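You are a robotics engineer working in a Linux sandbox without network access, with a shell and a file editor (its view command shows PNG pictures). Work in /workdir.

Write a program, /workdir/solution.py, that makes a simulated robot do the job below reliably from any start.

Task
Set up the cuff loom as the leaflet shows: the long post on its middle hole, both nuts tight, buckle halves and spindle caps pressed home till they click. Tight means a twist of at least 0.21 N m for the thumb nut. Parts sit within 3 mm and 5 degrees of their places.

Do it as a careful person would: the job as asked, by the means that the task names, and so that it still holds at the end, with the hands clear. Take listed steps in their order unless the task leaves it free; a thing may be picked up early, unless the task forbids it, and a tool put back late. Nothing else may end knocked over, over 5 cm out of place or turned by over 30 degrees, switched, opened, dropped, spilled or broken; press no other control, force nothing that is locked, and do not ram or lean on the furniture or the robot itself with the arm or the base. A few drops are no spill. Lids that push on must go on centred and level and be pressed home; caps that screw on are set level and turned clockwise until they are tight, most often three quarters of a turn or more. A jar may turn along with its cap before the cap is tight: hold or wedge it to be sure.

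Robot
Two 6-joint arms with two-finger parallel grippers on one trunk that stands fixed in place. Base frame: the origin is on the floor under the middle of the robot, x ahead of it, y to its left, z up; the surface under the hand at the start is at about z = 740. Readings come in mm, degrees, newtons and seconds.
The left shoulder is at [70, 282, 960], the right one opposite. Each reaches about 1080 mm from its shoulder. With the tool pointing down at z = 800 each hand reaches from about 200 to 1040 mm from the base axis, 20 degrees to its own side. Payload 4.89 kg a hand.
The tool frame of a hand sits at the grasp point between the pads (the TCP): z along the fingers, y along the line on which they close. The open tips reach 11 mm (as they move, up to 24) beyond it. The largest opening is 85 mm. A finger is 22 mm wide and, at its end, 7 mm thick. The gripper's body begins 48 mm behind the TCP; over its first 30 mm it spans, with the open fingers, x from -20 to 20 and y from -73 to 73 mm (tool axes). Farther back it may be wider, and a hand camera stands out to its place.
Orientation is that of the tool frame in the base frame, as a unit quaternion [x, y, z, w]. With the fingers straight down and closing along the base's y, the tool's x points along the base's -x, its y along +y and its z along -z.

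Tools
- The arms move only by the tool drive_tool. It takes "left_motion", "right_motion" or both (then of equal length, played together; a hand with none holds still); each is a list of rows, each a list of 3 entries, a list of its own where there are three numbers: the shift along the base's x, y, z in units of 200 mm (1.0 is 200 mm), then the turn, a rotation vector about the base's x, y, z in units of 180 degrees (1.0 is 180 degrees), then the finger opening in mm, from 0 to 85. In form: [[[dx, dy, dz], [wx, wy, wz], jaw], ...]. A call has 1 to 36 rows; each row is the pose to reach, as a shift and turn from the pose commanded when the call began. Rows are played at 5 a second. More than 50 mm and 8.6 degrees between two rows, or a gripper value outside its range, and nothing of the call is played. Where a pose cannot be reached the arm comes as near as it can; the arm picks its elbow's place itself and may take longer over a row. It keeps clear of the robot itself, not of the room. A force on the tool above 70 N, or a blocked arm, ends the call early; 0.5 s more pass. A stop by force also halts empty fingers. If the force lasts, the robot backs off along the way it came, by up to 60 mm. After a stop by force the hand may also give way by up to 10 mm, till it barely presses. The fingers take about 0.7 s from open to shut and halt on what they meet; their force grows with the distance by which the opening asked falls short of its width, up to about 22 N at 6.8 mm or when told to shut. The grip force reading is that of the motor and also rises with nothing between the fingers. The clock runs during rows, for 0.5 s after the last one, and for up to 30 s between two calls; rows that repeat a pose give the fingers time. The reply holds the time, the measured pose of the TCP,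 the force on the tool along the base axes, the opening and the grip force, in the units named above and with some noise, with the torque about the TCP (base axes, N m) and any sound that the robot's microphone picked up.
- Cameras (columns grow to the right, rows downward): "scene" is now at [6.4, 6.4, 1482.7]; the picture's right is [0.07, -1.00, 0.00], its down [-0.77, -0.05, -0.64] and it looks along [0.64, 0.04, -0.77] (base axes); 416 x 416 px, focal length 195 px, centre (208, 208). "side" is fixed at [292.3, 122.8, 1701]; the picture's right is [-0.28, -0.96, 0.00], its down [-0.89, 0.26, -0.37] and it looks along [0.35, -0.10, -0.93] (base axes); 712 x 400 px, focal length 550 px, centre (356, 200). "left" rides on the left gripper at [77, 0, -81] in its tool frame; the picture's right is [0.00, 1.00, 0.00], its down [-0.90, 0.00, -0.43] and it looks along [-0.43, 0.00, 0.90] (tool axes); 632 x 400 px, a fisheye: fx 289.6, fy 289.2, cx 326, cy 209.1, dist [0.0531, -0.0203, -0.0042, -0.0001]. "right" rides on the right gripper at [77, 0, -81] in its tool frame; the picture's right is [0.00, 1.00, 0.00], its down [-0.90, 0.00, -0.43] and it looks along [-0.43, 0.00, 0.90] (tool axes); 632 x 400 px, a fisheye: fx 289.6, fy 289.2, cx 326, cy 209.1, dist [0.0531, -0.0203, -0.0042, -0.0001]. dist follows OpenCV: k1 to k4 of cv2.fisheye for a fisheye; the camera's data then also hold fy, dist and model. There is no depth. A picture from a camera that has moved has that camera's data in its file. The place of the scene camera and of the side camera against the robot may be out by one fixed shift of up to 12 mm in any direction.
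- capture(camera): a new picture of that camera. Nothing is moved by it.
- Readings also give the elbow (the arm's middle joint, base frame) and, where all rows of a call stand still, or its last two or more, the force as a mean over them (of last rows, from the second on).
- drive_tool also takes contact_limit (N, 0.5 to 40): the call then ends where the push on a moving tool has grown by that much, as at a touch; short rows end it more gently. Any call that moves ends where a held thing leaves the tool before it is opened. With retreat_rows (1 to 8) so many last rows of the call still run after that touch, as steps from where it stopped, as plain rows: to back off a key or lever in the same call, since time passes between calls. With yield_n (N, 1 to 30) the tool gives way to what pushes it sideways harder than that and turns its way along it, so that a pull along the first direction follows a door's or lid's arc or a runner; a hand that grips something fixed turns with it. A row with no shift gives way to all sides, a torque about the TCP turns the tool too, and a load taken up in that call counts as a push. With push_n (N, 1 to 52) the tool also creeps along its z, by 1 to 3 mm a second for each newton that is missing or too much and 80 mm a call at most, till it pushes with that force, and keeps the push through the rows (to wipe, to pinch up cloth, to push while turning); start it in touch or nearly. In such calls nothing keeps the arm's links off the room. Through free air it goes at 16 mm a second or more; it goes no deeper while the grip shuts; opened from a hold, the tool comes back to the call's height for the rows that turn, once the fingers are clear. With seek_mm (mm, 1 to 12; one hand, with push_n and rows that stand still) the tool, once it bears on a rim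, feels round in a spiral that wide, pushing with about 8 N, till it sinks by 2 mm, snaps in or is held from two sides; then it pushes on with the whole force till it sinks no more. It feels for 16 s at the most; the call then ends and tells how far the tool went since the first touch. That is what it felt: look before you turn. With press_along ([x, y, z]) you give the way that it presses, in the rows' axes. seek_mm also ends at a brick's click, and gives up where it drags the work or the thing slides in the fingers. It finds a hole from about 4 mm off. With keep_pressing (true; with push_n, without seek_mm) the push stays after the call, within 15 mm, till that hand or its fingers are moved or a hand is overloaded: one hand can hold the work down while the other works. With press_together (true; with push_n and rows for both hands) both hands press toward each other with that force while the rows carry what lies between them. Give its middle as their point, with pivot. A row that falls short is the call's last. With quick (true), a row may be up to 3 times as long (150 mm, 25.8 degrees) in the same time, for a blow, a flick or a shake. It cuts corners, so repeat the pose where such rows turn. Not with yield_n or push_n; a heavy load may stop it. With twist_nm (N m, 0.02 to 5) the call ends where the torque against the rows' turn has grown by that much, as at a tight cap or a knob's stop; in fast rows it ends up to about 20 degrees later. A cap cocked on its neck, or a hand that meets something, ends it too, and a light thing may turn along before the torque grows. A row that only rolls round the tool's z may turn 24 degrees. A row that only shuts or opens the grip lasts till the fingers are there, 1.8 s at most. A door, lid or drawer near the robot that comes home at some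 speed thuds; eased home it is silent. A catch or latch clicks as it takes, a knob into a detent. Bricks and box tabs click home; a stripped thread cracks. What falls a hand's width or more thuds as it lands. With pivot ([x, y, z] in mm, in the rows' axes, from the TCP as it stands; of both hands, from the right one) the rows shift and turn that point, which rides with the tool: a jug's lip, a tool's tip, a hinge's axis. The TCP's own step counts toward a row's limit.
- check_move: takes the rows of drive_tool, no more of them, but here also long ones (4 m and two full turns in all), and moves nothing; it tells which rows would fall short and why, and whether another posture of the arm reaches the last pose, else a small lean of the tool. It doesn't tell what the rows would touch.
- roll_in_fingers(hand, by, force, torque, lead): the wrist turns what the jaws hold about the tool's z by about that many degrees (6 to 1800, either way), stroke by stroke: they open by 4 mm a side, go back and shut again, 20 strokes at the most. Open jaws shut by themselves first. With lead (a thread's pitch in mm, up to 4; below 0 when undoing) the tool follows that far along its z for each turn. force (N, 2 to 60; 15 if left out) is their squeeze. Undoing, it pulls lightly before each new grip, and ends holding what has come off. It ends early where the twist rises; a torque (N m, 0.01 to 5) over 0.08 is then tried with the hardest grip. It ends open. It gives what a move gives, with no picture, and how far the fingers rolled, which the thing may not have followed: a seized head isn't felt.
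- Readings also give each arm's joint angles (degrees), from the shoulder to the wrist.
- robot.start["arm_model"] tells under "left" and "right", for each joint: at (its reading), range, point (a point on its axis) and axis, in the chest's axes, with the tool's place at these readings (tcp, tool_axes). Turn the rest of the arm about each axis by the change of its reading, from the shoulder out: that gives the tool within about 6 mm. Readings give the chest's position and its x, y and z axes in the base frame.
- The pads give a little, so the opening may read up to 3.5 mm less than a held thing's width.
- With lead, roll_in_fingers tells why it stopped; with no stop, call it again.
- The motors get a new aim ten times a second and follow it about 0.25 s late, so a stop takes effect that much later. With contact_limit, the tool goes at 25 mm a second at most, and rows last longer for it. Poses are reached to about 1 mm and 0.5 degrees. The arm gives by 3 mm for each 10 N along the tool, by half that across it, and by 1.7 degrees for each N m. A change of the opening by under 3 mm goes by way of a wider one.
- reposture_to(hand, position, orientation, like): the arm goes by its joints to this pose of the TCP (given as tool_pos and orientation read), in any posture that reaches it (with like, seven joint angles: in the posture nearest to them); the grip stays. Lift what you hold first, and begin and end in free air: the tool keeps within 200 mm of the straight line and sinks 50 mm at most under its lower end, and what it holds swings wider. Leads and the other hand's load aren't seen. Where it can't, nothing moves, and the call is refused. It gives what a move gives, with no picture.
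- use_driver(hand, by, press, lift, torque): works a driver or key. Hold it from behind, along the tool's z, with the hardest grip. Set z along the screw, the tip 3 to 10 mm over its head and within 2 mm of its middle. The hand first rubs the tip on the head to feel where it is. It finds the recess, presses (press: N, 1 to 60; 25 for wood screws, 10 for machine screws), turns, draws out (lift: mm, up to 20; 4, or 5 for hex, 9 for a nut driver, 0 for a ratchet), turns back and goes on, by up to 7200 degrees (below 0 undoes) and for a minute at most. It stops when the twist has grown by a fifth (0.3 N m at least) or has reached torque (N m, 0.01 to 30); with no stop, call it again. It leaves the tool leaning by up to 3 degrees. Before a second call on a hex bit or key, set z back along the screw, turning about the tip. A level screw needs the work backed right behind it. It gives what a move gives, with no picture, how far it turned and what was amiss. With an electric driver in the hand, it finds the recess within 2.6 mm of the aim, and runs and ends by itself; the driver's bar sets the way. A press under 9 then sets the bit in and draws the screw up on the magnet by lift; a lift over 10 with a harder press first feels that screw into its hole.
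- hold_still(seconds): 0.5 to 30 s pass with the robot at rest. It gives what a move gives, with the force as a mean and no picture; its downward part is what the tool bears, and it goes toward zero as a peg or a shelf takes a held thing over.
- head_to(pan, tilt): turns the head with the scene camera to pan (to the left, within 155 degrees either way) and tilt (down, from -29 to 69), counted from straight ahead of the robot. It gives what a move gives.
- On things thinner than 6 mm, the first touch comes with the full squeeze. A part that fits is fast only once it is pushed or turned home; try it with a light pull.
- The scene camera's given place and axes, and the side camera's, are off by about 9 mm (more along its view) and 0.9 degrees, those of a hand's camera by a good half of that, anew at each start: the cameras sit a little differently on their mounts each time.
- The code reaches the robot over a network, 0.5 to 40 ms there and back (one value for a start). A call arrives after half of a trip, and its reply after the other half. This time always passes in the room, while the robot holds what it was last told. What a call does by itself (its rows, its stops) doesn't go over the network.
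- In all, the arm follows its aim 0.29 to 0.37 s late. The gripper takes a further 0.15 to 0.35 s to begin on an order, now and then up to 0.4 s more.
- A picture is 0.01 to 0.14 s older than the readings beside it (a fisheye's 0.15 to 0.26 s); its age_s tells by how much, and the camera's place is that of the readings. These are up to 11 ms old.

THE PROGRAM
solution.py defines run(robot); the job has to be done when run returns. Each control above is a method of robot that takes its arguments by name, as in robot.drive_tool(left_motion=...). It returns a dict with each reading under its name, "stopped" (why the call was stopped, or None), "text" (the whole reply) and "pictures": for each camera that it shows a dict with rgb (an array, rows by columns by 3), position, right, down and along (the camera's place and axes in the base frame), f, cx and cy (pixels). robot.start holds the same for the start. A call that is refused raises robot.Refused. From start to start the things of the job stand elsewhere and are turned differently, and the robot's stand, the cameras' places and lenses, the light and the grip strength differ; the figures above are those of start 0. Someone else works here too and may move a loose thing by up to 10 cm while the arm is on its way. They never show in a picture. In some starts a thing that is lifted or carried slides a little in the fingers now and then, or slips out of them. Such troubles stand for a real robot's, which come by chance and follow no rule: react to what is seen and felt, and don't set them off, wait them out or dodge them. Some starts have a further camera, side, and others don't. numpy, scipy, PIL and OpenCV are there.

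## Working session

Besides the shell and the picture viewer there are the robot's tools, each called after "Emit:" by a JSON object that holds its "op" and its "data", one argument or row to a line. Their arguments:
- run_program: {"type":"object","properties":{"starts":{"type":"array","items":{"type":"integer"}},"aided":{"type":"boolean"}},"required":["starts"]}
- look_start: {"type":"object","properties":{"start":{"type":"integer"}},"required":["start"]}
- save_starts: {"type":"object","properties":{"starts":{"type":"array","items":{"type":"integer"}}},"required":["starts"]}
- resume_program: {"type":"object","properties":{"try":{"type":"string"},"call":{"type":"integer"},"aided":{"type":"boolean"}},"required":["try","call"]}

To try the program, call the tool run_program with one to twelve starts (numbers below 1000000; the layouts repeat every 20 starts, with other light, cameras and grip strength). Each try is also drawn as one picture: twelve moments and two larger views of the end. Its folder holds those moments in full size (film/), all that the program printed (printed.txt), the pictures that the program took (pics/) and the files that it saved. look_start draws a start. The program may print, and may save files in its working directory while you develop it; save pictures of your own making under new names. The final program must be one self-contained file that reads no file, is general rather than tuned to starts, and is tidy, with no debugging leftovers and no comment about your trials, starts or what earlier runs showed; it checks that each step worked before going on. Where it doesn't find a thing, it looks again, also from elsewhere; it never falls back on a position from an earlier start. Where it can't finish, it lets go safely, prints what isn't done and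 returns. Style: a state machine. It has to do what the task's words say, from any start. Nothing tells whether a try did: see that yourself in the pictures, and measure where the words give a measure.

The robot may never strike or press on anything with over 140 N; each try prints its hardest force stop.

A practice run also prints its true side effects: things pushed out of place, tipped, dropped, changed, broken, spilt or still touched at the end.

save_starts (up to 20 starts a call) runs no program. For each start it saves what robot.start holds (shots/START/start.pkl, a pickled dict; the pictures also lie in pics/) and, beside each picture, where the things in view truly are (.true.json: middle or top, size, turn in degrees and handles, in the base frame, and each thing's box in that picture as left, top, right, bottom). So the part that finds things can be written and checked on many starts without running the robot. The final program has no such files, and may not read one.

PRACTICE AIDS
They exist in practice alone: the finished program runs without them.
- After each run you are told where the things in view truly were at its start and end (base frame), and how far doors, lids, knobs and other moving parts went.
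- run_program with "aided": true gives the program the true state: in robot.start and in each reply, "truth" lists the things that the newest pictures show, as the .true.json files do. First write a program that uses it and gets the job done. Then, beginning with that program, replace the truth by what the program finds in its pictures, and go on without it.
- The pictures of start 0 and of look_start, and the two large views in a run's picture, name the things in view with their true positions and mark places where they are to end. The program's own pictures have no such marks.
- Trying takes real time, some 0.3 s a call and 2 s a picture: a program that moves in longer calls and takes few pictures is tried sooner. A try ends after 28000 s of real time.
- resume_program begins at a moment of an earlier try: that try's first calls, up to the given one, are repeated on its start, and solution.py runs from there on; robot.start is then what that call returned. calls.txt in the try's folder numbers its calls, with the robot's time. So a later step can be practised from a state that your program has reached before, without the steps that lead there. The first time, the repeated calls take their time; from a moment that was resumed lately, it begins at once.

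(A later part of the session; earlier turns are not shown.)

```bash
cd /workdir && cat src/e_arm.py src/f_bench.py src/g_jobs.py
```

```text
# ----------------------------------------------------------------------------- arms

ARM_LENGTH, WRIST_ASIDE, WRIST_LENGTH, HAND_LENGTH = 807.0, 133.0, 100.0, 242.0
WRIST_RANGE, MOST_LEAN, GIVE = 163.0, 62.0, 0.15


class Fault(Exception):
    """Something didn't go as it should; the message says what."""


class Arm:
    """One arm with its camera: its last readings, the pose it was last told (aim), ways to move."""

    def __init__(self, robot, side):
        self.robot, self.side = robot, side
        self.sign = 1.0 if side == "left" else -1.0
        self.shoulder = np.array([70.0, 282.0 * self.sign, 960.0])
        self.base = np.array([60.0, 420.0 * self.sign, 960.0])
        self.mount = Unknown(MOUNT, MOUNT_SPREAD, MOUNT)
        self.read(robot.start)
        self.jaw, self.held_width = min(self.width, 85.0), None

    def read(self, reply, path=()):
        """Takes in the reply to a move along a path of poses.

        The aim is where the path ended or was cut short, unless the unloaded tool is far from it.
        """
        self.text, self.stopped, self.width = reply["text"], reply.get("stopped"), reply[f"{self.side}_width"]
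        self.pose = Pose(Rotation.from_quat(reply[f"{self.side}_orientation"]).as_matrix(),
                         reply[f"{self.side}_tool_pos"])
        force, along = np.array(reply[f"{self.side}_force"]), self.pose.R[:, 2]
        self.aim = self.pose.shifted(-GIVE * (force + along * (force @ along)))
        if path and "row's line" in self.text:
            i = max(1, np.argmin([distance(pose.p, self.aim.p) for pose in path]))
            way = unit(path[i].p - path[i - 1].p)
            told = path[i].shifted(way * ((self.aim.p - path[i].p) @ way))
        elif path and not self.stopped:
            told = path[-1]
        else:
            return
        shift, twist = self.aim.p - told.p, turn_vector(self.aim.R @ told.R.T)
        if np.linalg.norm(shift) < 3.5 and np.linalg.norm(twist) < 2:
            self.aim = Pose(turn(0.15 * twist) @ told.R, told.p + 0.15 * shift)

    def view(self, reply=None):
        reply = reply or self.robot.capture(camera=self.side)
        return View(reply["pictures"][self.side], self.pose, self.width, self.mount)

    def drive(self, steps, **options):
        """Plays (pose, opening) steps in as many calls as they need. Tells if one was stopped."""
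        for first in range(0, len(steps), 36):
            part, start = steps[first:first + 36], self.aim
            rows = [[((pose.p - start.p) / 200).tolist(), (turn_vector(pose.R @ start.R.T) / 180).tolist(),
                     float(jaw)] for pose, jaw in part]
            reply = self.robot.drive_tool(**{f"{self.side}_motion": rows}, **options)
            self.read(reply, [] if "push_n" in options else [start] + [pose for pose, _ in part])
            self.jaw = part[-1][1]
            if self.held_width and (self.width < self.held_width - 5 or "left the tool" in self.text):
                self.held_width = None
                raise Fault("the part slipped out of the fingers")
            if "out of reach" in self.text:
                raise Fault(f"the {self.side} hand can't reach that far")
            if self.stopped:
                if not options:
                    raise Fault(f"the {self.side} hand was stopped: {self.stopped}")
                return True
        return False

    def wrist(self, pose):
        """About how far the last joint stands from its middle at this pose."""
        return wrap(facing(pose) - 180 - heading(pose.p - HAND_LENGTH * pose.R[:, 2] - self.shoulder))

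    def stretch(self, pose):
        """How far upper arm and forearm are stretched at a pose, as a share of their length."""
        wrist = pose.p - HAND_LENGTH * pose.R[:, 2] - self.base
        sine, cosine = unit([pose.R[:, 2] @ unit(wrist * (1, 1, 0)), -pose.R[2, 2]])
        out = np.sqrt(max(wrist[:2] @ wrist[:2] - WRIST_ASIDE ** 2, 0))
        return np.hypot(out - WRIST_LENGTH * cosine, wrist[2] - WRIST_LENGTH * sine) / ARM_LENGTH

    def strain(self, pose, swing=0.0):
        """How awkward it is to work at a pose and to rise from it; infinite if it can't be done."""
        lean, stretches = 180 - pose.tilt, [self.stretch(pose.shifted(z * UP)) for z in (0, 100)]
        wrist = (abs(self.wrist(pose)) + swing + lean / 2) / WRIST_RANGE
        if max(*stretches, 0.24 / min(stretches), wrist, lean / MOST_LEAN) > 1 or pose.p[0] < 250:
            return np.inf
        return 3 * max(stretches) ** 6 + wrist ** 4 + max(0.0, -self.sign * pose.p[1] - 100) / 100

    def within_reach(self, pose):
        """A pose drawn toward the arm's base as far as need be."""
        while self.stretch(pose) > 1:
            pose = pose.shifted(5 * unit((self.base - pose.p) * (1, 1, 0)))
        return pose

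    def line(self, start, end, jaw, step=40.0, twist=8.0):
        """Steps along a straight line, turning the way that keeps the wrist within its range."""
        shift, spin = end.p - start.p, wrap(facing(end) - facing(start))
        spin += 360 * round((self.wrist(end) - self.wrist(start) + wrap(
            heading(end.p - self.shoulder) - heading(start.p - self.shoulder)) - spin) / 360)
        lean = turn_vector(start.R.T @ turn(-spin * UP) @ end.R)
        angle = abs(spin) + np.linalg.norm(lean)
        count = int(max(1, np.ceil(np.linalg.norm(shift) / step), np.ceil(angle / twist)))
        return [(Pose(turn(spin * t * UP) @ start.R @ turn(lean * t), start.p + shift * t), jaw)
                for t in np.arange(1, count + 1) / count]

    def move(self, *targets, jaw=None, step=40.0, twist=8.0, rest=1, **options):
        """Goes through poses, each with the step given or as (pose, its own step)."""
        jaw, steps, at = self.jaw if jaw is None else jaw, [], self.aim
        for target in targets:
            pose, length = target if isinstance(target, tuple) else (target, step)
            steps += self.line(at, pose, jaw, length, twist)
            at = pose
        return self.drive(steps + steps[-1:] * rest, **options)

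    def travel(self, goal, jaw=None):
        """Goes to a pose at the higher of both ends' levels, crossing and turning near the robot."""
        def corner(pose, x):
            point = np.array([x, pose.p[1], level])
            swing = heading(point - self.shoulder) - heading(pose.p - self.shoulder)
            return self.within_reach(Pose(turn(swing * UP) @ pose.R, point))
        start = self.aim
        level = max(start.p[2], goal.p[2]) + 25 * distance(start.R[2], goal.R[2])
        lean = max(np.hypot(*pose.R[:2, 2]) for pose in (start, goal))
        x = max(min(start.p[0], goal.p[0]), 290 + HAND_LENGTH * lean)
        self.move(corner(start, start.p[0]), corner(start, x), corner(goal, x), corner(goal, goal.p[0]), goal,
                  jaw=jaw, step=30 if self.held_width else 40, rest=2)

    def rise(self, height):
        self.move(self.within_reach(self.aim.at_height(max(height, self.aim.p[2]))), step=20)

    def grip(self, jaw):
        self.held_width = None
        self.drive([(self.aim, jaw)])

    def park(self):
        goal = pointing_down((430, 540 * self.sign, 1000), 180)
        if distance(self.aim.p, goal.p) > 20:
            self.travel(goal)
# ----------------------------------------------------------------------------- the table

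GROUPS = ((SHORT_POST, LONG_POST), (ORANGE,), (GREEN,), (TONGUE, SOCKET), (NUT, NUT), (CAP, CAP))


class Bench:
    """What is known of the things on the table, and ways to look at them."""

    def __init__(self, arms):
        self.arms, self.loose, self.mounted = arms, [], []
        self.bed = self.block = self.clutter = self.busy = self.first = None

    def bodies(self, *without):
        things = (*self.loose, *self.mounted, self.block, self.bed)
        return [thing.body for thing in things if thing and thing not in without]

    def use(self, arm):
        """Makes room for an arm."""
        for other in self.arms:
            if other is not arm:
                other.park()

    def overview(self, x=600.0):
        """Pictures of the whole table from high up."""
        views = []
        for arm in self.arms:
            self.use(arm)
            for y in (150, 440):
                arm.travel(arm.within_reach(pointing_down((x, y * arm.sign, 1030), 90 * arm.sign)), jaw=85)
                views.append(arm.view())
        return views

    def circle(self, arm, point, stations):
        """Pictures of a point from stations round it, each (yaw, height, distance back)."""
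        self.use(arm)
        views = []
        for yaw, z, back in stations:
            pose = pointing_down((*point[:2], z), yaw)
            arm.travel(arm.within_reach(pose.shifted(-back * pose.R[:, 0])), jaw=85)
            views.append(arm.view())
        return views

    def look_round(self, spot, visit):
        """Pictures of a spot from high enough to touch nothing that may stand there."""
        arm = cheapest((distance(arm.base[:2], spot[:2]) + 0.3 * distance(arm.aim.p, spot), arm)
                       for arm in self.arms)[1]
        point = np.clip(spot[:2], (340, -560), (780, 560))
        swing, back = ((60, 20), (90, -35), (35, 70))[visit % 3]
        return self.circle(arm, point, ((180 - swing, 925, 10), (180, 925, back), (180 + swing, 925, 10)))

    def pick_out(self, views, groups, least, calibrated=True):
        """The best candidates for the parts of each group."""
        things = []
        for group in groups:
            wanted, others = list(group), [thing.body for thing in things]
            for merit, thing in standing(views, list(dict.fromkeys(group)), others, calibrated):
                if merit > least and thing.kind in wanted:
                    wanted.remove(thing.kind)
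                    things.append(thing)
        return things

    def survey(self, views):
        """Calibrates both cameras on parts seen from far and near, and finds the bed and the parts."""
        self.loose, self.bed, self.block = [], None, None
        views = views + self.overview()
        anchors, close = self.pick_out(views, GROUPS[:4], 0.62, calibrated=False), []
        if not anchors:
            raise Fault("none of the parts is in sight")
        for arm in self.arms[::-1]:
            anchor = cheapest((distance(thing.middle[:2], (520, 200 * arm.sign)) - 6 * thing.kind.shape.middle[2],
                               thing) for thing in anchors)[1]
            close += [(view, anchor) for view in
                      self.circle(arm, anchor.middle, ((180, 930, 60), (105, 860, 15), (255, 860, 15)))]
        views = views + [view for view, _ in close]
        calibrate(views, anchors)
        if any(likeness([view], anchor.kind, anchor.pose) < 0.7 for view, anchor in close):
            raise Fault("the close pictures don't show the parts where the overview did")
        self.loose = self.pick_out(views, GROUPS, 0.68)
        calibrate(views, self.loose)
        if not self.find_bed(views):
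            raise Fault("the bed isn't in sight")
        self.find_block(views)
        self.find_clutter(views)
        self.first = views, self.bodies()

    def move_bed(self, pose):
        for thing in self.mounted:
            thing.pose = pose @ self.bed.pose.inv() @ thing.pose
        self.bed = self.bed or Thing(BED, pose)
        self.bed.pose = pose

    def find_bed(self, views, others=()):
        """Looks for the bed all over the table. Tells whether it was found."""
        pose, share = bed_in(views, [*self.bodies(self.bed, *self.mounted), *others])
        if share > 0.55:
            self.move_bed(pose)
        return share > 0.55

    def check_bed(self, views, others=()):
        """Measures the bed again where it was. Tells whether it's still there."""
        pose, share = fit(views, *self.bed.body, (1.5, 1.5, 0, 0, 0, 0.4), (5, 3, 2),
                          others=[*self.bodies(self.bed), *others])
        if share > 0.5:
            self.move_bed(pose)
        return share > 0.5

    def find_block(self, views):
        """The block is the wooden thing near the bed in which two spindles stand."""
        best, others = 0.9, self.bodies()
        for merit, block in standing(views, [BLOCK], others):
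            seeing = showing(views, block.middle) or views
            fits = [settle(seeing, SPINDLE, block.pose @ place, others, (1, 1, 0, 0, 0, 0), (3, 2))
                    for place in IN_BLOCK]
            merit += np.mean([share for share, _ in fits]) - distance(block.middle, self.bed.middle) / 1000
            if merit > best:
                best, self.block, spindles = merit, block, [Thing(SPINDLE, pose) for _, pose in fits]
        if self.block:
            self.loose += spindles
        return bool(self.block)

    def find_clutter(self, views):
        """Notes where there are other things: where no picture shows the bare table, and how busy it looks."""
        bare, rough, seen = np.transpose([
            [view.sample(mask.astype(np.float32), view.project(Relief.GRID))
             for mask in (*view.masks("table"), *view.masks("rough"), view.clear)] for view in views], (1, 0, 2, 3))
        unknown = Relief(self.bodies()).heights[..., -1] <= TABLE
        covered = cv2.medianBlur((bare.max(0) < 0.5).astype(np.uint8), 9)
        self.clutter = Relief([], 40.0 * unknown * covered)
        self.busy = cv2.GaussianBlur(rough.sum(0) * unknown / (seen.sum(0) + 0.1), (0, 0), 12)

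    def candidates(self, views, kind, spot, hints, was_seen):
        """Where views of a spot, or of the whole table, may show a missing part, as (merit, thing).

        It may be at one of the hinted poses. Elsewhere it must rest on something, and a part that
        was seen in the survey can't be a thing that has lain there since then.
        """
        others, found = self.bodies(), []
        for hint, (spread, handicap) in product(hints, (((1, 1, 3, 1, 1, 1), 0), (ANYHOW, 0.06))):
            merit, pose = settle(showing(views, hint.p)[:3] or views, kind, hint, others, spread, (5, 3, 2, 2))
            found.append((merit - handicap, Thing(kind, kind.plainest(pose))))
        if kind is SPINDLE:
            new = SpindleFinder(views, spot, others).candidates() if spot is not None else []
        else:
            new = standing(views, [kind], others, rests=RESTS[:2])
            new += tumbled(views, kind, others) if all(merit < 0.85 for merit, _ in found + new) else []
        relief, (first_views, first_bodies) = Relief(others), self.first
        for merit, thing in new:
            afloat, sunk = relief.gaps(thing.pose(kind.shape.points))[2], TABLE - thing.corners[:, 2].min()
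            merit -= np.clip((afloat - 2) / 30, 0, 0.3) + np.clip((sunk - 2) / 30, 0, 0.3)
            seeing = showing(first_views, thing.middle)[:3]
            if was_seen and seeing and kind is not SPINDLE:
                merit -= max(0.0, likeness(seeing, kind, thing.pose, near(first_bodies, thing.middle, 60)) - 0.2)
            found.append((merit - 0.5 * self.busy[tuple(relief.cells(thing.middle)[::-1])], thing))
        return ranked(found)
# ----------------------------------------------------------------------------- the leaflet

TOUCH, SWING, PITCH, SNUG, TIGHT = 4.0, 45.0, 1.25, 0.12, 0.32
DETOUR, MOST_TRIES, MOST_FAULTS = 20.0, 24, 14


class Job:
    """One part to mount, at `place` on the part of the job `base`, or on the bed.

    It goes there along `way` (its own axes), with its point `tip` entering `entry` before, and is
    pushed home with `force`.
    """

    def __init__(self, name, kind, place, entry, force, base=None, tip=(0, 0, 0), way=(0, 0, -1), clicks=False):
        self.name, self.kind, self.place, self.base = name, kind, place, base
        self.entry, self.force, self.tip, self.clicks = entry, force, tip, clicks
        self.axes = np.array([way, (0, 1, 0), np.cross(way, (0, 1, 0))], float)
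        self.slack = 4.5 if kind.is_round and not clicks else 2.0
        self.thing = None


def leaflet():
    """The jobs in the leaflet's order."""
    posts = [Job(kind.name, kind, Pose.flat(x, 0, BED_TOP, yaw) @ Pose(p=(hole, 0, 0)), 24, 10, tip=(-hole, 0, 0))
             for kind, x, yaw, hole in zip((SHORT_POST, LONG_POST), STUDS.values(), (0, 180), (44, 64.3))]
    nuts = [Job(f"nut of the {name} post", NUT, Pose.flat(x, 0, STUD_TOP - 9), 9, 6) for name, x in STUDS.items()]
    buckles = [Job(kind.name, kind, Pose.flat(x, 0, BUCKLE_BASE, 180), 25, 16, post, (tip, 0, BUCKLE / 2), (1, 0, 0),
                   clicks=True)
               for kind, x, tip, post in zip((TONGUE, SOCKET), (22.7, 10.3), (24, 0), posts)]
    spindles = [Job(f"spindle of the {name} bobbin", SPINDLE, Pose.flat(x, y, 4), 14, 7)
                for name, (x, y) in TAB_HOLES.items()]
    bobbins = [Job(kind.name, kind, Pose.flat(0, 0, 18), 57, 8, spindle)
               for kind, spindle in zip((ORANGE, GREEN), spindles)]
    caps = [Job(f"cap of the {name} bobbin", CAP, Pose.flat(0, 0, 65), 10, 12, spindle, clicks=True)
            for name, spindle in zip(TAB_HOLES, spindles)]
    return posts + nuts + buckles + spindles + bobbins + caps


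def likeliest(misses):
    """Where, across its way, a part is most likely to enter after it didn't at these offsets."""
    offsets = np.array(list(product(np.arange(-4, 4.1, 0.25), repeat=2)))
    odds = -2 * np.log1p((offsets ** 2).sum(1))
    for miss in misses:
        odds -= 3 * np.exp(-2 * ((offsets - miss) ** 2).sum(1))
    return offsets[odds.argmax()]
```

```bash
cd /workdir && cat src/h_work.py src/i_work.py
```

```text
# ----------------------------------------------------------------------------- planning

class Planner:
    """Chooses how to take a part, how to bring it to its place, and where to set it down."""

    def __init__(self, bench):
        self.bench, self.failed = bench, []

    def home(self, job):
        """Where a job's part is to go."""
        return (job.base.thing if job.base else self.bench.bed).pose @ job.place

    def cost(self, arm, tool, hold, relief, swing=0.0):
        """How bad a tool pose is: for the arm, for things nearby, and for tall things far out."""
        strain = arm.strain(tool, swing)
        if np.isinf(strain):
            return strain
        hand = tool(hand_points(hold.width, hold.opening))
        outward = (1 + tool.R[0, 0] + 10 * max(0.0, -tool.R[0, 2])) * np.interp(tool.p[0], (550, 750), (0.2, 2))
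        failed = sum(distance(tool.p, other.p) < 10 and distance(tool.R, other.R) < 0.6 for other in self.failed)
        return strain + relief.cost(hand) + min(self.bench.clutter.cost(hand), 16) / 2 + outward + 15 * failed

    def placing(self, job, arm, hold, in_hand, part):
        """The best tool pose that brings a part held so to its place, as (cost, pose)."""
        relief = Relief(self.bench.bodies(part, job.base and job.base.thing))
        turns, swing = (job.kind.turns[::18], SWING) if job.kind is NUT else (job.kind.turns, 0.0)
        tools = [self.home(job) @ spin @ in_hand.inv() for spin in turns]
        return cheapest((self.cost(arm, tool, hold, relief, swing), tool) for tool in tools)

    def taking(self, job, part, arms):
        """The best way to take a part, as (cost, arm, tool pose, hold)."""
        kind, relief, plans = part.kind, Relief(self.bench.bodies(part)), []
        for arm, hold in product(arms, kind.holds):
            onward = min(self.placing(job, arm, hold, hold.grasp.inv(), part)[0], DETOUR) + hold.penalty
            for spin in kind.turns:
                tool = part.pose @ spin @ hold.grasp
                plans.append((self.cost(arm, tool, hold, relief) + onward, arm, tool, hold))
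        best = cheapest(plans)
        if best[0] > DETOUR + 10:
            own = Relief([part.body])
            for hold in kind.odd_holds(part.pose):
                if DETOUR + hold.penalty > best[0]:
                    break
                tool = part.pose @ hold.grasp
                onward = DETOUR + hold.penalty + own.cost(tool(hand_points(hold.width, hold.opening, False)))
                for arm in arms if onward < best[0] else ():
                    best = cheapest((best, (self.cost(arm, tool, hold, relief) + onward, arm, tool, hold)))
        return best

    def setting_down(self, job, arm, hold, in_hand, part):
        """The tool pose that stands a held part most upright on a free spot that both arms reach."""
        relief, corners = Relief(self.bench.bodies(part)), part.kind.shape.corners
        hand, leans = hand_points(hold.width, hold.opening), []
        for lean in range(-45, 61, 3):
            tool = pointing_down((0, 0, 0), 0) @ Pose(turn([0, lean, 0]))
            bottom = (tool @ in_hand)(corners)[:, 2].min()
            fall = max(0.0, bottom - tool(hand)[:, 2].min() + 1)
            leans.append((part.kind.plainest(tool @ in_hand).tilt + abs(lean) / 10 + fall + fall ** 2 / 4,
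                          tool.at_height(TABLE - bottom + fall)))
        tool = cheapest(leans)[1]
        tool = tool.shifted(-(tool @ in_hand)(part.kind.shape.middle) * (1, 1, 0))
        taken = np.maximum(relief.heights[..., 0], self.bench.clutter.heights[..., 0]) > TABLE
        room = cv2.distanceTransform((~taken).astype(np.uint8), cv2.DIST_L2, 3) * Relief.CELL - part.kind.shape.radius
        spots = np.array(list(product(range(340, 720, 20), range(-300, 301, 20), (0,))), float)
        x, y = relief.cells(spots).T
        costs = 400 / np.clip(room[y, x], 0.1, 70) + (spots[:, 1] / 120) ** 2
        options = []
        for i, yaw in product(np.argsort(costs)[:25], range(0, 360, 20)):
            pose = Pose.flat(*spots[i], yaw) @ tool
            astray = 0.0 if part.kind.is_round else abs(wrap((pose @ in_hand).yaw - self.home(job).yaw)) / 90
            options.append((costs[i] + astray + self.cost(arm, pose, hold, relief), pose))
        return cheapest(options)[1]
# ----------------------------------------------------------------------------- the state machine

class Worker:
    """Each state is a method that returns the next one. A Fault leads to `recover`."""

    def __init__(self, robot):
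        self.robot, self.arms = robot, [Arm(robot, "left"), Arm(robot, "right")]
        self.bench, self.jobs = Bench(self.arms), leaflet()
        self.planner, self.arm = Planner(self.bench), self.arms[0]
        self.first_views = [arm.view(robot.start) for arm in self.arms]
        self.job = self.part = self.hold = self.in_hand = None
        self.hints, self.leads, self.searched, self.sweeps, self.misses = [], [], [], [], []
        self.faults = self.tries = 0

    def run(self):
        state = self.survey
        while state and self.faults < MOST_FAULTS + 4:
            try:
                state = state()
            except (Fault, self.robot.Refused) as fault:
                print(f"{self.job.name if self.job else 'survey'}: {fault}")
                self.faults += 1
                state = self.recover
        for job in self.jobs:
            if not job.thing:
                print(f"not done: {job.name}")

    # Helpers.

    def hover(self, tool, part):
        """The pose above a tool pose from which a part is seen well."""
        height = max(CLEAR + 25, part.corners[:, 2].max() + 85)
        return self.arm.within_reach(pointing_down((*tool.p[:2], height), facing(tool)))

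    def carrying(self, tool):
        """The pose above a tool pose at which the hand and its part clear everything."""
        points = np.vstack([self.in_hand(self.job.kind.shape.corners), hand_points(self.hold.width, self.hold.opening)])
        return tool.shifted((CLEAR - tool(points)[:, 2].min()) * UP)

    def gap(self):
        """From the held part's tip to its place: how far along the part's way, and across it."""
        job, home = self.job, self.planner.home(self.job)
        return job.axes @ home.R.T @ (home(job.tip) - (self.arm.pose @ self.in_hand)(job.tip))

    def along(self, *gap):
        """The shift in the base frame for one along and across the part's way."""
        return self.planner.home(self.job).R @ self.job.axes[:len(gap)].T @ gap

    def measure(self, view, thing, others=()):
        """Measures a mounted part within the play that it has. Gives the merit."""
        if thing.kind is SPINDLE:
            spread, frame = (0.2, 0.2, 0, 1.5, 1.5, 0), Pose(p=thing.pose([0, 0, 7]))
        else:
            spread, frame = (1, 1, 0, 0, 0, 1), None
        merit, thing.pose = settle([view], thing.kind, thing.pose, [*self.bench.bodies(thing), *others],
                                   spread, frame=frame)
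        return merit

    def measure_held(self, view):
        """Measures the part between the pads. If it has slid, it has done so in their plane."""
        tool, kind, others = self.arm.pose, self.job.kind, self.bench.bodies()
        pads = tool @ Pose(p=(0, 0, tip_reach(self.hold.width) - 10))
        fits = [settle([view], kind, tool @ self.in_hand, others, (2, 0.3, 0.5, 0, 0, 0.3), frame=pads)]
        for drop, lean in product((0, 4, 9), (0, -7, 7, -16, 16)) if fits[0][0] < 0.88 else ():
            start = (tool @ self.in_hand).turned(lean * tool.R[:, 1], pads.p).shifted(-drop * UP)
            merit, pose = settle([view], kind, start, others, (4, 0.3, 4, 0, 6, 0.3), (6, 3, 2, 2), pads)
            fits.append((merit - 0.04, pose))
        merit, self.part.pose = best_first(fits)[0]
        self.in_hand = tool.inv() @ self.part.pose
        return merit

    def lose(self, spot=None):
        """Begins a search for the job's part, at the spot where it was last."""
        if self.part in self.bench.loose:
            self.bench.loose.remove(self.part)
        self.hints = [self.part.pose] if self.part else []
        spot = self.bench.bed.middle if spot is None else spot
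        self.part, self.searched, self.sweeps = None, [], [600, 450, 720]
        self.leads = [(1.0, spot), (0.62, None), (0.7, spot), (0.5, None), (0.48, None)]
        self.leads += [(0.47 - distance(other, spot) / 2e4, np.array(other))
                       for other in product((380, 560, 740), range(-450, 451, 180), (TABLE,))]
        return self.search

    def visits(self, spot):
        """How often this search has looked round a spot."""
        return 0 if spot is None else sum(distance(spot[:2], other[:2]) < 40 for other in self.searched)

    # The states.

    def survey(self):
        views, self.first_views = self.first_views, []
        self.bench.survey(views)
        return self.choose

    def choose(self):
        """Takes up the next job, with the handiest of the parts for it."""
        self.job = next((job for job in self.jobs if not job.thing), None)
        if not self.job:
            return self.finish
        parts = [thing for thing in self.bench.loose if thing.kind is self.job.kind]
        if self.part not in parts:
            if not parts:
                return self.lose()
            self.part = cheapest((self.planner.taking(self.job, part, self.arms)[0], part) for part in parts)[1]
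        return self.locate

    def search(self):
        """Follows the most promising lead to a missing part: a spot to look round, or the whole table."""
        bench, kind = self.bench, self.job.kind
        promises = [promise - 0.15 * self.visits(spot) for promise, spot in self.leads]
        if max(promises, default=0) < 0.4:
            print(f"{self.job.name}: the {kind.name} is nowhere to be seen")
            return self.finish
        spot = self.leads.pop(np.argmax(promises))[1]
        visits = self.visits(spot)
        views = bench.overview(self.sweeps.pop(0)) if spot is None else bench.look_round(spot, visits)
        self.searched += [] if spot is None else [spot]
        bench.check_bed(views) or bench.find_bed(views)
        if kind is SPINDLE and not bench.block and bench.find_block(views):
            return self.choose
        hints = [self.planner.home(self.job), *self.hints]
        for merit, thing in bench.candidates(views, kind, spot, hints, was_seen=bool(self.hints)):
            if spot is not None and distance(thing.middle[:2], spot[:2]) < 70 and merit > 0.72 - 0.06 * visits:
                self.part = thing
                bench.loose.append(thing)
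                return self.choose
            self.leads.append((merit, thing.middle))
        return self.search

    def locate(self):
        """Looks at the part from close above."""
        part, kind = self.part, self.part.kind
        cost, self.arm, tool, self.hold = self.planner.taking(self.job, part, self.arms)
        if np.isinf(cost):
            raise Fault("neither hand reaches the part")
        self.bench.use(self.arm)
        self.arm.travel(self.hover(tool, part), jaw=min(self.hold.opening + 16, 85))
        view, others = self.arm.view(), self.bench.bodies(part)
        fits = [settle([view], kind, part.pose, others)]
        if kind is SPINDLE:
            merit, pose = settle([view], kind, part.pose, others, (4, 4, 1, 4, 4, 4), (7, 4, 2, 2))
            fits.append((merit - 0.2, pose))
        else:
            fits.append(settle([view], kind, centred([view], kind, part.pose, others), others))
        merit, pose = best_first(fits)[0]
        if merit < (0.4 if kind is SPINDLE else max(0.5, 0.68 - 0.03 * self.faults)):
            self.planner.failed.append(tool)
            raise Fault("the part isn't where it was")
        part.pose = kind.plainest(pose)
        return self.pick

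    def pick(self):
        """Grips the part and lifts it."""
        arm, part, failed = self.arm, self.part, self.planner.failed
        cost, _, tool, hold = self.planner.taking(self.job, part, [arm])
        if np.isinf(cost):
            return self.locate
        failed.append(tool)
        arm.move(tool.at_height(arm.aim.p[2]), jaw=hold.opening)
        if arm.move(tool, step=4, contact_limit=TOUCH) and arm.pose.p[2] > tool.p[2] + 2:
            raise Fault("the fingers met something on their way to the part")
        arm.grip(0)
        if not hold.narrowest < arm.width < hold.width + 4.5:
            raise Fault(f"the fingers closed to {arm.width:.0f} mm, not on the part")
        error = arm.pose.inv() @ tool
        self.in_hand = Pose(turn(turn_vector(error.R) * (0, 1, 0)), error.p * (1, 0, 1)) @ hold.grasp.inv()
        self.hold, self.misses, self.tries, arm.held_width = hold, [], 0, arm.width
        self.bench.loose.remove(part)
        failed.pop()
        short, *across = self.gap()
        skew = turn_vector(self.planner.home(self.job).R.T @ part.pose.R) * (1, 1, not part.kind.is_round)
        if -10 < short < self.job.entry - 3 and np.hypot(*across) < 3 and np.linalg.norm(skew) < 10:
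            return self.press
        arm.rise(self.carrying(arm.aim).p[2])
        return self.carry if hold.direct else self.set_down

    def carry(self):
        """Brings the part to where the camera sees both it and its place."""
        kind = self.job.kind
        cost, tool = self.planner.placing(self.job, self.arm, self.hold, self.in_hand, self.part)
        if cost >= BLOCKED:
            return self.set_down
        back = 60 if kind.material == "blue" else 45 if kind.is_round else 0
        self.arm.travel(self.arm.within_reach(self.carrying(tool.shifted(-back * tool.R[:, 0]))))
        return self.aim

    def aim(self):
        """Measures the part in the hand, the bed, and what the part goes on."""
        job, bench, view, before = self.job, self.bench, self.arm.view(), self.in_hand
        if self.measure_held(view) < (0.35 if job.kind is SPINDLE else 0.6):
            raise Fault("the part isn't held as it should be")
        if distance(self.in_hand(job.tip), before(job.tip)) > 2:
            self.misses = []
        if not bench.check_bed([view], [self.part.body]):
            if bench.find_bed([view], [self.part.body]):
                return self.carry
            raise Fault("the bed isn't where it was")
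        if job.base:
            self.measure(view, job.base.thing, [self.part.body])
        return self.approach

    def approach(self):
        """Brings the part to just before the mouth of its place."""
        arm, job, home = self.arm, self.job, self.planner.home(self.job)
        tool = cheapest((distance(pose.R, arm.aim.R), pose)
                        for pose in (home @ spin @ self.in_hand.inv() for spin in job.kind.turns))[1]
        back, ready = (tool.shifted(self.along(-job.entry - gap)) for gap in (9, 3.5))
        arm.move(back.at_height(max(arm.aim.p[2], back.p[2])))
        if arm.move(back, (ready, 2), step=5, contact_limit=TOUCH) and self.gap()[0] > job.entry + 3:
            return self.withdraw
        return self.feel

    def feel(self):
        """Tries with a light touch whether the part enters, each time at the likeliest spot."""
        arm, job = self.arm, self.job
        start = arm.aim.shifted(self.along(*0.8 * (self.gap() + (-job.entry - 3, *likeliest(self.misses)))))
        touched = arm.move((start, 3), start.shifted(self.along(9.5)), step=1.5, rest=0, contact_limit=TOUCH)
        if touched and job.kind is SPINDLE and self.tries % 3 == 2 and self.gap()[0] > job.entry - 3.5:
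            arm.drive([(arm.aim, 0)], push_n=job.force, seek_mm=4, press_along=self.along(1).tolist())
        short, *across = self.gap()
        if short < job.entry - 3.5 or "snap" in arm.text:
            return self.press
        self.misses.append(-np.array(across))
        if self.tries % 6 == 5:
            return self.withdraw
        self.tries += 1
        arm.move(arm.aim.shifted(self.along(min(short - job.entry, 0) - 3)), step=2)
        return self.feel

    def press(self):
        """Pushes the part home: till it clicks or bears at full depth (twice, if it should click)."""
        arm, job, signs = self.arm, self.job, int("snap" in self.arm.text)
        for _ in range(3):
            rest = max(self.gap()[0], 0)
            near_home, beyond = (arm.aim.shifted(self.along(way)) for way in (max(rest - 3, 0), rest + 5))
            touched = arm.move((near_home, 3), beyond, step=1.5, contact_limit=job.force)
            signs += (touched and self.gap()[0] < job.slack) + 2 * ("snap" in arm.text)
            if signs > job.clicks:
                return self.fasten if job.kind is NUT else self.release
        print(f"{job.name}: stopped {self.gap()[0]:.1f} mm short of its place")
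        return self.withdraw

    def withdraw(self):
        """Takes the part back out, to measure everything again."""
        arm = self.arm
        arm.move(arm.aim.shifted(self.along(min(self.gap()[0] - self.job.entry, 0) - 6)), step=3)
        arm.rise(self.carrying(arm.aim).p[2])
        self.tries += 6 - self.tries % 6
        if self.tries >= MOST_TRIES:
            raise Fault("it doesn't go on")
        return self.carry

    def fasten(self):
        """Runs the nut down stroke by stroke, then twists it tight."""
        arm, home, wide, narrow = self.arm, self.planner.home(self.job), 38, 26
        yaw = facing(arm.aim) + wrap(home.yaw - facing(arm.aim), 180)
        z = home.p[2] + min(self.gap()[0], 0)
        arm.grip(wide)
        for _ in range(16):
            height = max(z, TABLE + BED_TOP + FOOT) + NUT.holds[0].grasp.p[2]
            first = pointing_down((*home.p[:2], height), yaw + SWING)
            arm.move(first, jaw=wide)
            rolls = [arm.aim @ Pose.flat(0, 0, 0, angle) for angle in np.linspace(0, 2 * SWING, 5)]
            stroke = [(pose, narrow) for pose in rolls + rolls[-1:]] + [(pose, wide) for pose in rolls[::-1] + rolls[:1]]
            z -= 3 * 2 * SWING / 360 * PITCH
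            if arm.drive(3 * stroke, twist_nm=SNUG):
                arm.grip(wide)
                arm.move(first)
                arm.read(self.robot.roll_in_fingers(hand=arm.side, by=80, lead=PITCH, torque=TIGHT))
                arm.jaw = arm.width
                if "torque asked" in (arm.stopped or ""):
                    arm.grip(self.hold.opening)
                    arm.move(pointing_down(arm.aim.p, yaw))
                    return self.release
        raise Fault("the nut doesn't get tight")

    def release(self):
        """Lets go of the part in its place, and rises to look at it."""
        arm, job, part = self.arm, self.job, self.part
        part.pose, self.in_hand = self.planner.home(job), None
        if job.kind is NUT:
            part.pose = part.pose.at_height(TABLE + BED_TOP + FOOT)
        arm.grip(self.hold.opening)
        above = self.hover(arm.aim, part)
        arm.move((arm.aim.shifted(30 * UP), 10), arm.aim.at_height(above.p[2]), above, rest=2)
        return self.check

    def check(self):
        """Looks whether the part has stayed in its place."""
        part, before = self.part, self.part.middle
        merit = self.measure(self.arm.view(), part)
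        if merit < (0.4 if part.kind is SPINDLE else 0.55) or distance(part.middle, before) > 3:
            raise Fault("the part isn't in its place")
        print(f"{self.job.name}: done")
        self.job.thing, self.faults, self.planner.failed = part, 0, []
        self.bench.mounted.append(part)
        return self.choose

    def set_down(self):
        """Stands the part on a free spot, to take it anew."""
        arm, part = self.arm, self.part
        tool = self.planner.setting_down(self.job, arm, self.hold, self.in_hand, part)
        self.planner.failed.append(tool)
        arm.travel(self.carrying(tool))
        self.measure_held(arm.view())
        arm.move((tool.shifted(6 * UP), 4), tool.shifted(-12 * UP), step=1.5, contact_limit=3)
        self.planner.failed.pop()
        part.pose, self.in_hand, arm.held_width = arm.pose @ self.in_hand, None, None
        arm.drive([(arm.aim, jaw) for jaw in np.linspace(arm.width, self.hold.opening + 6, 5)])
        arm.rise(CLEAR + 50)
        self.faults += 1
        return self.lose(part.middle) if self.faults < MOST_FAULTS else self.finish

    def recover(self):
        """Gets the hand free after a fault, and goes on from what is known."""
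        arm = self.arm
        arm.read(self.robot.hold_still(seconds=0.5))
        if not self.job:
            return self.survey if self.faults < MOST_FAULTS and not self.jobs[0].thing else None
        if arm.held_width:
            arm.rise(self.carrying(arm.aim).p[2])
            return self.set_down
        spot = arm.pose.p if self.in_hand or not self.part else self.part.middle
        self.in_hand = None
        arm.grip(min(arm.width + 12, 85))
        arm.rise(CLEAR + 50)
        return self.lose(spot) if self.faults < MOST_FAULTS else self.finish

    def finish(self):
        """Takes both hands away."""
        self.job = None
        for arm in self.arms:
            arm.park()


def run(robot):
    Worker(robot).run()
```

```bash
cd /workdir && cat t18.py t22.py t7.py epi.py; cat dev_tail.py; ls runs
```

```text
from epi import *
import sys
runs=[r for r in sys.argv[1].split(',')];only=sys.argv[2].split(',') if len(sys.argv)>2 and sys.argv[2] else None
for run in runs:
    for e in episodes(run,only,len(sys.argv)<4):
        t0=time.time();b=e['bench'];vs=e['views'];kind=e['job'].kind
        if kind is SPINDLE and not only: continue
        if len(vs)==3 and e["n"]>1 and not any(distance(t["centre"][:2],vs[1].tool.p[:2])<90 for t in e["truth"]): continue
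        if e["n"]>6: continue
        spot=vs[1].tool.p*(1,1,0)+(-20,0,850) if len(vs)==3 else None
        r=b.candidates(vs,kind,spot,[e['w'].planner.home(e['job'])],True)
        def f(m,t):
            tr=min(e['truth'],key=lambda x:distance(x['centre'],t.middle)) if e['truth'] else None
            d=distance(tr['centre'],t.middle) if tr else 999
            return '%.2f '%m+('d%.0f t%.0f/%d'%(d,t.pose.tilt,tr['tilt']) if d<40 else str(np.round(t.middle)))
        print(run[-2:],e['pics'][1],kind.name,'%.0fs'%(time.time()-t0),' | '.join(f(*x) for x in r[:2] if x[0]>0.4),flush=True)
from t21 import *
def ep(spec):
    run,pic=spec.split('/')
    for e in episodes(run,None,False):
        if e['pics'][1]==int(pic): return e
if __name__=='__main__':
    e=ep(sys.argv[1]);b=e['bench'];vs=e['views'];kind=e['job'].kind;others=b.bodies()
    print(e['truth'][0]['centre'],b.bed.pose.p,b.bed.pose.yaw)
    for spot,view in patches(vs,kind,others):
        seeing=showing(vs,spot)[:3];pt=in_space(seeing,kind,spot,view,others);print('patch',spot,vs.index(view),pt)
        if pt is not None and distance(pt,e['truth'][0]['centre'])<50:
            g=guesses(seeing,kind,pt,RESTS,near(others,pt,100),False)
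            print([('%.2f'%a,np.round(p(kind.shape.middle)),round(p.tilt),round(p.yaw)) for a,p in g[:5]])
    for m,t in tumbled(vs,kind,others): print('%.2f'%m,t.middle,t.pose.tilt,t.pose.yaw)
from rec import *
import sys,time,core
class FR:
    Refused=KeyError
    def __init__(s,R): s.start=R[0][2]
def offline(run,verbose=True):
    R=load(run);w=Worker(FR(R));M={a.side:a.mount for a in w.arms};V,_=views(R,M)
    b=w.bench;it=iter([[V[5],V[6],V[7]],[V[8],V[9],V[10]]])
    b.overview=lambda *a:[V[k] for k in(1,2,3,4)];b.circle=lambda *a:next(it)
    t0=time.time();b.survey([V['left'],V['right']])
    if verbose: print('survey %.1fs'%(time.time()-t0),[a.mount.values for a in w.arms],[t.kind.name[:8] for t in b.loose])
    return w,V,R
if __name__=='__main__':
    ims=[]
    for run in sys.argv[1:]:
        try: w,V,R=offline(run)
        except Fault as e: print(run,e);continue
        b=w.bench
        h=Relief(b.bodies()).heights[...,0]-TABLE;c=b.clutter.heights[...,0]-TABLE
        im=np.dstack([c*4,np.clip(h*3+60*(h>0),0,255),h*0]).astype(np.uint8);ims.append(np.ascontiguousarray(im.transpose(1,0,2)[::-1,::-1]))
        for job in w.jobs:
            t0=time.time();parts=[t for t in b.loose if t.kind is job.kind]
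            c,arm,tool,hold,part=min([(*w.planner.taking(job,p,w.arms),p) for p in parts],key=lambda x:x[0])
            pc,pt=w.planner.placing(job,arm,hold,hold.grasp.inv(),part)
            print('  ',job.name,'%.1f'%c,arm.side,tool.p,'%.0f'%tool.yaw,'place %.1f %.0f'%(pc,pt.yaw),'%.1fs'%(time.time()-t0))
            b.loose.remove(part);part.pose=w.planner.home(job);job.thing=part;b.mounted.append(part)
    cv2.imwrite('tmp/a.png',np.hstack(ims)[...,::-1])
"""Search episodes of recorded runs: bench state, views, truth."""
from t7 import *
import re,os
KINDS={k.name:k for k in (SHORT_POST,LONG_POST,TONGUE,SOCKET,NUT,SPINDLE,ORANGE,GREEN,CAP,BLOCK,BED)}
TN={'buckle tongue':'red buckle tongue','buckle socket':'red buckle socket','spindle':'bobbin spindle'}
def nums(s): return [float(x) for x in re.findall(r'-?\d+\.?\d*',s)]
def episodes(run,only=None,first_only=False):
    R=load(run);V,M=views(R,logged_mounts(run));L=open(glob.glob(f'runs/{run}*/log.txt')[0]).read().split('\n')
    w=Worker(FR(R));b=w.bench;pics=[];job=None;taken=None;n=0;state=None
    for i,l in enumerate(L):
        if l.startswith('STATE'):
            state=l.split()[1];pics=[];name=' '.join(l.split()[2:-1]);job=next((j for j in w.jobs if j.name==name),None)
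            if state=='recover' or state=='set_down': n=0
        elif 'capture pic' in l: pics.append(int(l.split()[-1]))
        elif 'mounts' in l:
            x=nums(l.split('bed')[1]);b.bed=Thing(BED,Pose.flat(*x[:4]));b.loose=[]
            for m in L[i+1:i+14]:
                g=re.match(r'\s+([a-z ]+) \[(.*)',m)
                if g and g[1] in KINDS: b.loose.append(Thing(KINDS[g[1]],Pose.flat(*nums(g[2])[:4])))
            sv=[V[k] for k in pics];sp=[t for t in b.loose if t.kind is SPINDLE]
            b.block=Thing(BLOCK,Pose.flat(*(sp[0].pose.p+sp[1].pose.p)[:2]/2,TABLE,heading(sp[0].pose.p-sp[1].pose.p)))
            b.find_clutter(sv);b.first=(sv,b.bodies())
        elif 'taking cost' in l and state=='pick':
            p=np.array(nums(l.split('[')[1])[:3]);c=[t for t in b.loose if t.kind is job.kind and distance(t.middle[:2],p[:2])<45]
            if c: b.loose.remove(c[0])
        elif 'bed share' in l:
            x=nums(l)
            if x[0]>0.55: b.move_bed(Pose.flat(*x[1:5]))
        elif l.startswith('PRINT') and l.endswith(': done'):
            job.thing=Thing(job.kind,w.planner.home(job));b.mounted.append(job.thing)
        elif l.strip().startswith('candidates'):
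            n+=1
            if only and not any(o in job.name for o in only) or first_only and n>1: continue
            vs=[V[k] for k in pics];known=[t for t in b.loose+b.mounted if t.kind is job.kind]
            tr=[t for v in vs for t in v.truth or [] if t['name']==TN.get(job.kind.name,job.kind.name) and all(distance(t['centre'],k.middle)>9 for k in known)]
            tr=list({tuple(t['centre']):t for t in tr}.values())
            yield dict(run=run,w=w,bench=b,job=job,views=vs,pics=pics,truth=tr,n=n,line=l)
RUNS=['019_start%d'%s for s in range(48,54)]


# ---- development harness (not part of the final program)
import pickle as _pk, time as _tm, traceback as _tb
np.set_printoptions(suppress=True, precision=2, linewidth=220)
_LOG = open('log.txt', 'w'); _REC = []; _NOW = {'t': 0, 'truth': None, 'n': 0, 'pic': 0}
_NAME = {'red buckle tongue': 'buckle tongue', 'red buckle socket': 'buckle socket', 'bobbin spindle': 'spindle'}
_STD = ('time_s', 'left_', 'right_', 'chest', 'head pan', 'left joints', 'right joints')
def _log(*a):
    _LOG.write(' '.join(str(x) for x in a) + '\n'); _LOG.flush()
_print = print
def print(*a):
    _log('PRINT', *a)
    if not str(a[0]).endswith((': done', 'DROP')) and 'mm short' not in str(a[0]) and not str(a[0]).startswith('not done'): _print('t%.0f' % _NOW['t'], *a)
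class _Proxy:
    def __init__(s, r):
        s._r = r; s.start = r.start; s.Refused = r.Refused
        _REC.append(('start', {}, {k: v for k, v in r.start.items()}))
    def __getattr__(s, name):
        f = getattr(s._r, name)
        def call(**kw):
            o = f(**kw); _NOW['n'] += 1
            _REC.append((name, kw, {k: v for k, v in o.items() if k != 'pictures' or name == 'capture'}))
            if o.get('truth') is not None and name == 'capture':
                t = o['truth']; _NOW['truth'] = t['things'] if isinstance(t, dict) else t
            if name == 'capture':
                _NOW['pic'] += 1; _log('   #%d capture pic %d' % (_NOW['n'], _NOW['pic'])); return o
            _NOW['t'] = o.get('time_s', _NOW['t'])
            h = kw.get('hand') or ('left' if 'left_motion' in kw else 'right' if 'right_motion' in kw else _W[0].arm.side)
            if h + '_tool_pos' in o:
                P = Pose(Rotation.from_quat(o[h + '_orientation']).as_matrix(), o[h + '_tool_pos'])
                _NOW['P'] = P
                _log('   #%d %s%s t%.0f' % (_NOW['n'], h[0], '' if name == 'drive_tool' else ' ' + name, _NOW['t']), P.p, 'yaw %.1f tilt %.1f' % (P.yaw, 180 - P.tilt), 'F', np.round(o[h + '_force'], 1), 'Tz', o[h + '_ft_torque'][2], 'w', o[h + '_width'], 'j6', o[h + '_joint angles'][-1],
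                     {k: v for k, v in kw.items() if 'motion' not in k} or '', *['| ' + l[:150] for l in o['text'].split('\n') if not l.startswith(_STD)])
            return o
        return call
_W = []
def _pose(P): return '%s yaw %.1f tilt %.1f' % (P.p, P.yaw, P.tilt)
def _truth(kind, mid):
    c = [t for t in _NOW['truth'] or [] if _NAME.get(t['name'], t['name']) == kind.name]
    if not c: return ''
    t = min(c, key=lambda t: np.linalg.norm(mid - t['centre']))
    return 'truth-est %s tilt %s' % (t['centre'] - mid, t['tilt'])
def _wrap_state(name):
    f = getattr(Worker, name)
    def g(self, *a):
        _log('STATE', name, self.job.name if self.job else '', 't%.0f' % _NOW['t']); r = f(self, *a)
        if name == 'survey':
            _log('     mounts', [a.mount.values for a in self.arms], 'bed', _pose(self.bench.bed.pose))
            for t in self.bench.loose: _log('     ', t.kind.name, _pose(t.pose))
        return r
    g.__name__ = name; setattr(Worker, name, g)
for _n in 'survey choose locate search pick carry aim approach feel press withdraw fasten release check recover finish set_down'.split():
    if hasattr(Worker, _n): _wrap_state(_n)
_settle, _fit = settle, fit
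import sys as _sys
def settle(views, kind, pose, *a, **k):
    m, p = _settle(views, kind, pose, *a, **k); who = _sys._getframe(1).f_code.co_name
    if who not in ('standing', 'tumbled', 'calibrate', 'find_block', '<listcomp>', '<genexpr>', 'measure_held') or (who == 'measure_held' and len(a) < 3):
        _log('     settle', who, kind.name, 'merit %.2f' % m, _pose(p), 'moved', p(kind.shape.middle) - pose(kind.shape.middle), _truth(kind, p(kind.shape.middle)))
    return m, p
def fit(views, shape, pose, *a, **k):
    p, s = _fit(views, shape, pose, *a, **k)
    if shape is BED.shape: _log('     bed share %.2f' % s, _pose(p), 'moved', p.p - pose.p)
    return p, s
def _show(r): return ['%s %.2f %s t%.0f;' % (t.kind.name, m, np.round(t.middle), t.pose.tilt) for m, t in r[:4]]
_standing = standing
def standing(*a, **k):
    r = _standing(*a, **k); _log('     standing', *_show(r)); return r
_cands = Bench.candidates
def _c(self, *a):
    r = _cands(self, *a); _log('     candidates', *_show(r), _truth(a[1], r[0][1].middle) if r else ''); return r
Bench.candidates = _c
_mh = Worker.measure_held
def _m(self, view):
    b = self.in_hand; m = _mh(self, view); d = self.in_hand @ b.inv()
    _log('     held merit %.2f' % m, 'change', self.in_hand(self.job.kind.shape.middle) - b(self.job.kind.shape.middle), turn_vector(d.R), _truth(self.job.kind, self.part.middle)); return m
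Worker.measure_held = _m
_tk = Planner.taking
def _t(self, job, part, arms):
    r = _tk(self, job, part, arms); _log('     taking cost %.1f' % r[0], r[1].side, _pose(r[2]), 'w', r[3].width, r[3].opening, 'pen %.1f' % r[3].penalty); return r
Planner.taking = _t
_rd = Arm.read
def _r(self, reply, path=()):
    _rd(self, reply, path)
    if path and _W:
        w = _W[0]
        _log('        land', self.pose.p - self.aim.p, *(['gap', w.gap()] if w.in_hand and w.job and w.job not in _DONE and self is w.arm and np.linalg.norm(w.gap()) < 70 else []))
Arm.read = _r
_DONE = []
if 'drop' in _MODE:
    import random as _rnd
    _dropped = set(); _carry, _finish, _check = Worker.carry, Worker.finish, Worker.check
    def carry(self):
        if self.job.name in _dropped or (_ONLY and not any(n in self.job.name for n in _ONLY)): return _carry(self)
        _dropped.add(self.job.name); arm = self.arm
        rnd = _rnd.Random(int(_NOW['t'] * 100))
        tool = self.planner.placing(self.job, arm, self.hold, self.in_hand, self.part)[1]
        t = rnd.choice([0.0, rnd.random(), rnd.random(), rnd.uniform(0.7, 1)])
        p = arm.aim.p + t * (self.carrying(tool).p - arm.aim.p); way = unit((tool.p - arm.aim.p) * (1, 1, 0))
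        goal = Pose(arm.aim.R @ turn([0, rnd.choice([0, 0, 10, 20, -15]), 0]), p - 10 * way)
        if np.isinf(arm.strain(goal)): goal = arm.aim
        arm.move(goal, step=30); arm.held_width = None
        arm.move(goal.shifted(way * rnd.choice([0, 40, 60])), jaw=self.hold.opening, step=20, rest=3)
        arm.pose = goal.shifted(20 * way)
        raise Fault('FORCED DROP')
    def finish(self):
        if self.job and not self.job.thing:
            print('GIVING UP', self.job.name); j = self.job
            self.jobs = [x for x in self.jobs if x is not j and x.base is not j]; self.faults = 0; self.part = None
            return self.choose
        return _finish(self)
    def check(self):
        if self.job.kind is NUT: self.part.pose = self.planner.home(self.job)
        return _check(self)
    Worker.carry, Worker.finish, Worker.check = carry, finish, check
    Worker.fasten = lambda self: self.release
    MOST_FAULTS = 8
_run = run
def run(robot):
    t0 = _tm.time(); p = _Proxy(robot)
    try:
        _W.append(Worker(p))
        for a in _MODE:
            if a.startswith('jobs='): _W[0].jobs = [_W[0].jobs[int(i)] for i in a[5:].split(',')]
        _W[0].run()
    except Exception:
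        _print(_tb.format_exc()); _log(_tb.format_exc())
    if _NOW['truth']: _log('END', [(t['name'], t['centre'], t['tilt']) for t in _NOW['truth']])
    _print('real %.0f s, sim %.0f s, calls %d, pics %d' % (_tm.time() - t0, _NOW['t'], _NOW['n'], _NOW['pic']))
    _pk.dump(_REC, open('rec.pkl', 'wb'))
002_start17
003_start0
004_start0
005_start0
006_start0
007_start0
008_start0
009_start0
010_start0
011_start0
012_start0
013_start0
014_start0
015_start0
016_start21
016_start22
016_start23
016_start26
016_start29
016_start37
017_start40
017_start41
017_start42
017_start43
018_start44
018_start45
018_start46
018_start47
019_start48
019_start49
019_start50
019_start51
019_start52
019_start53
020_start54
020_start55
020_start56
020_start57
020_start58
020_start59
021_start60
021_start61
021_start62
021_start63
021_start64
021_start65
021_start66
021_start67
```

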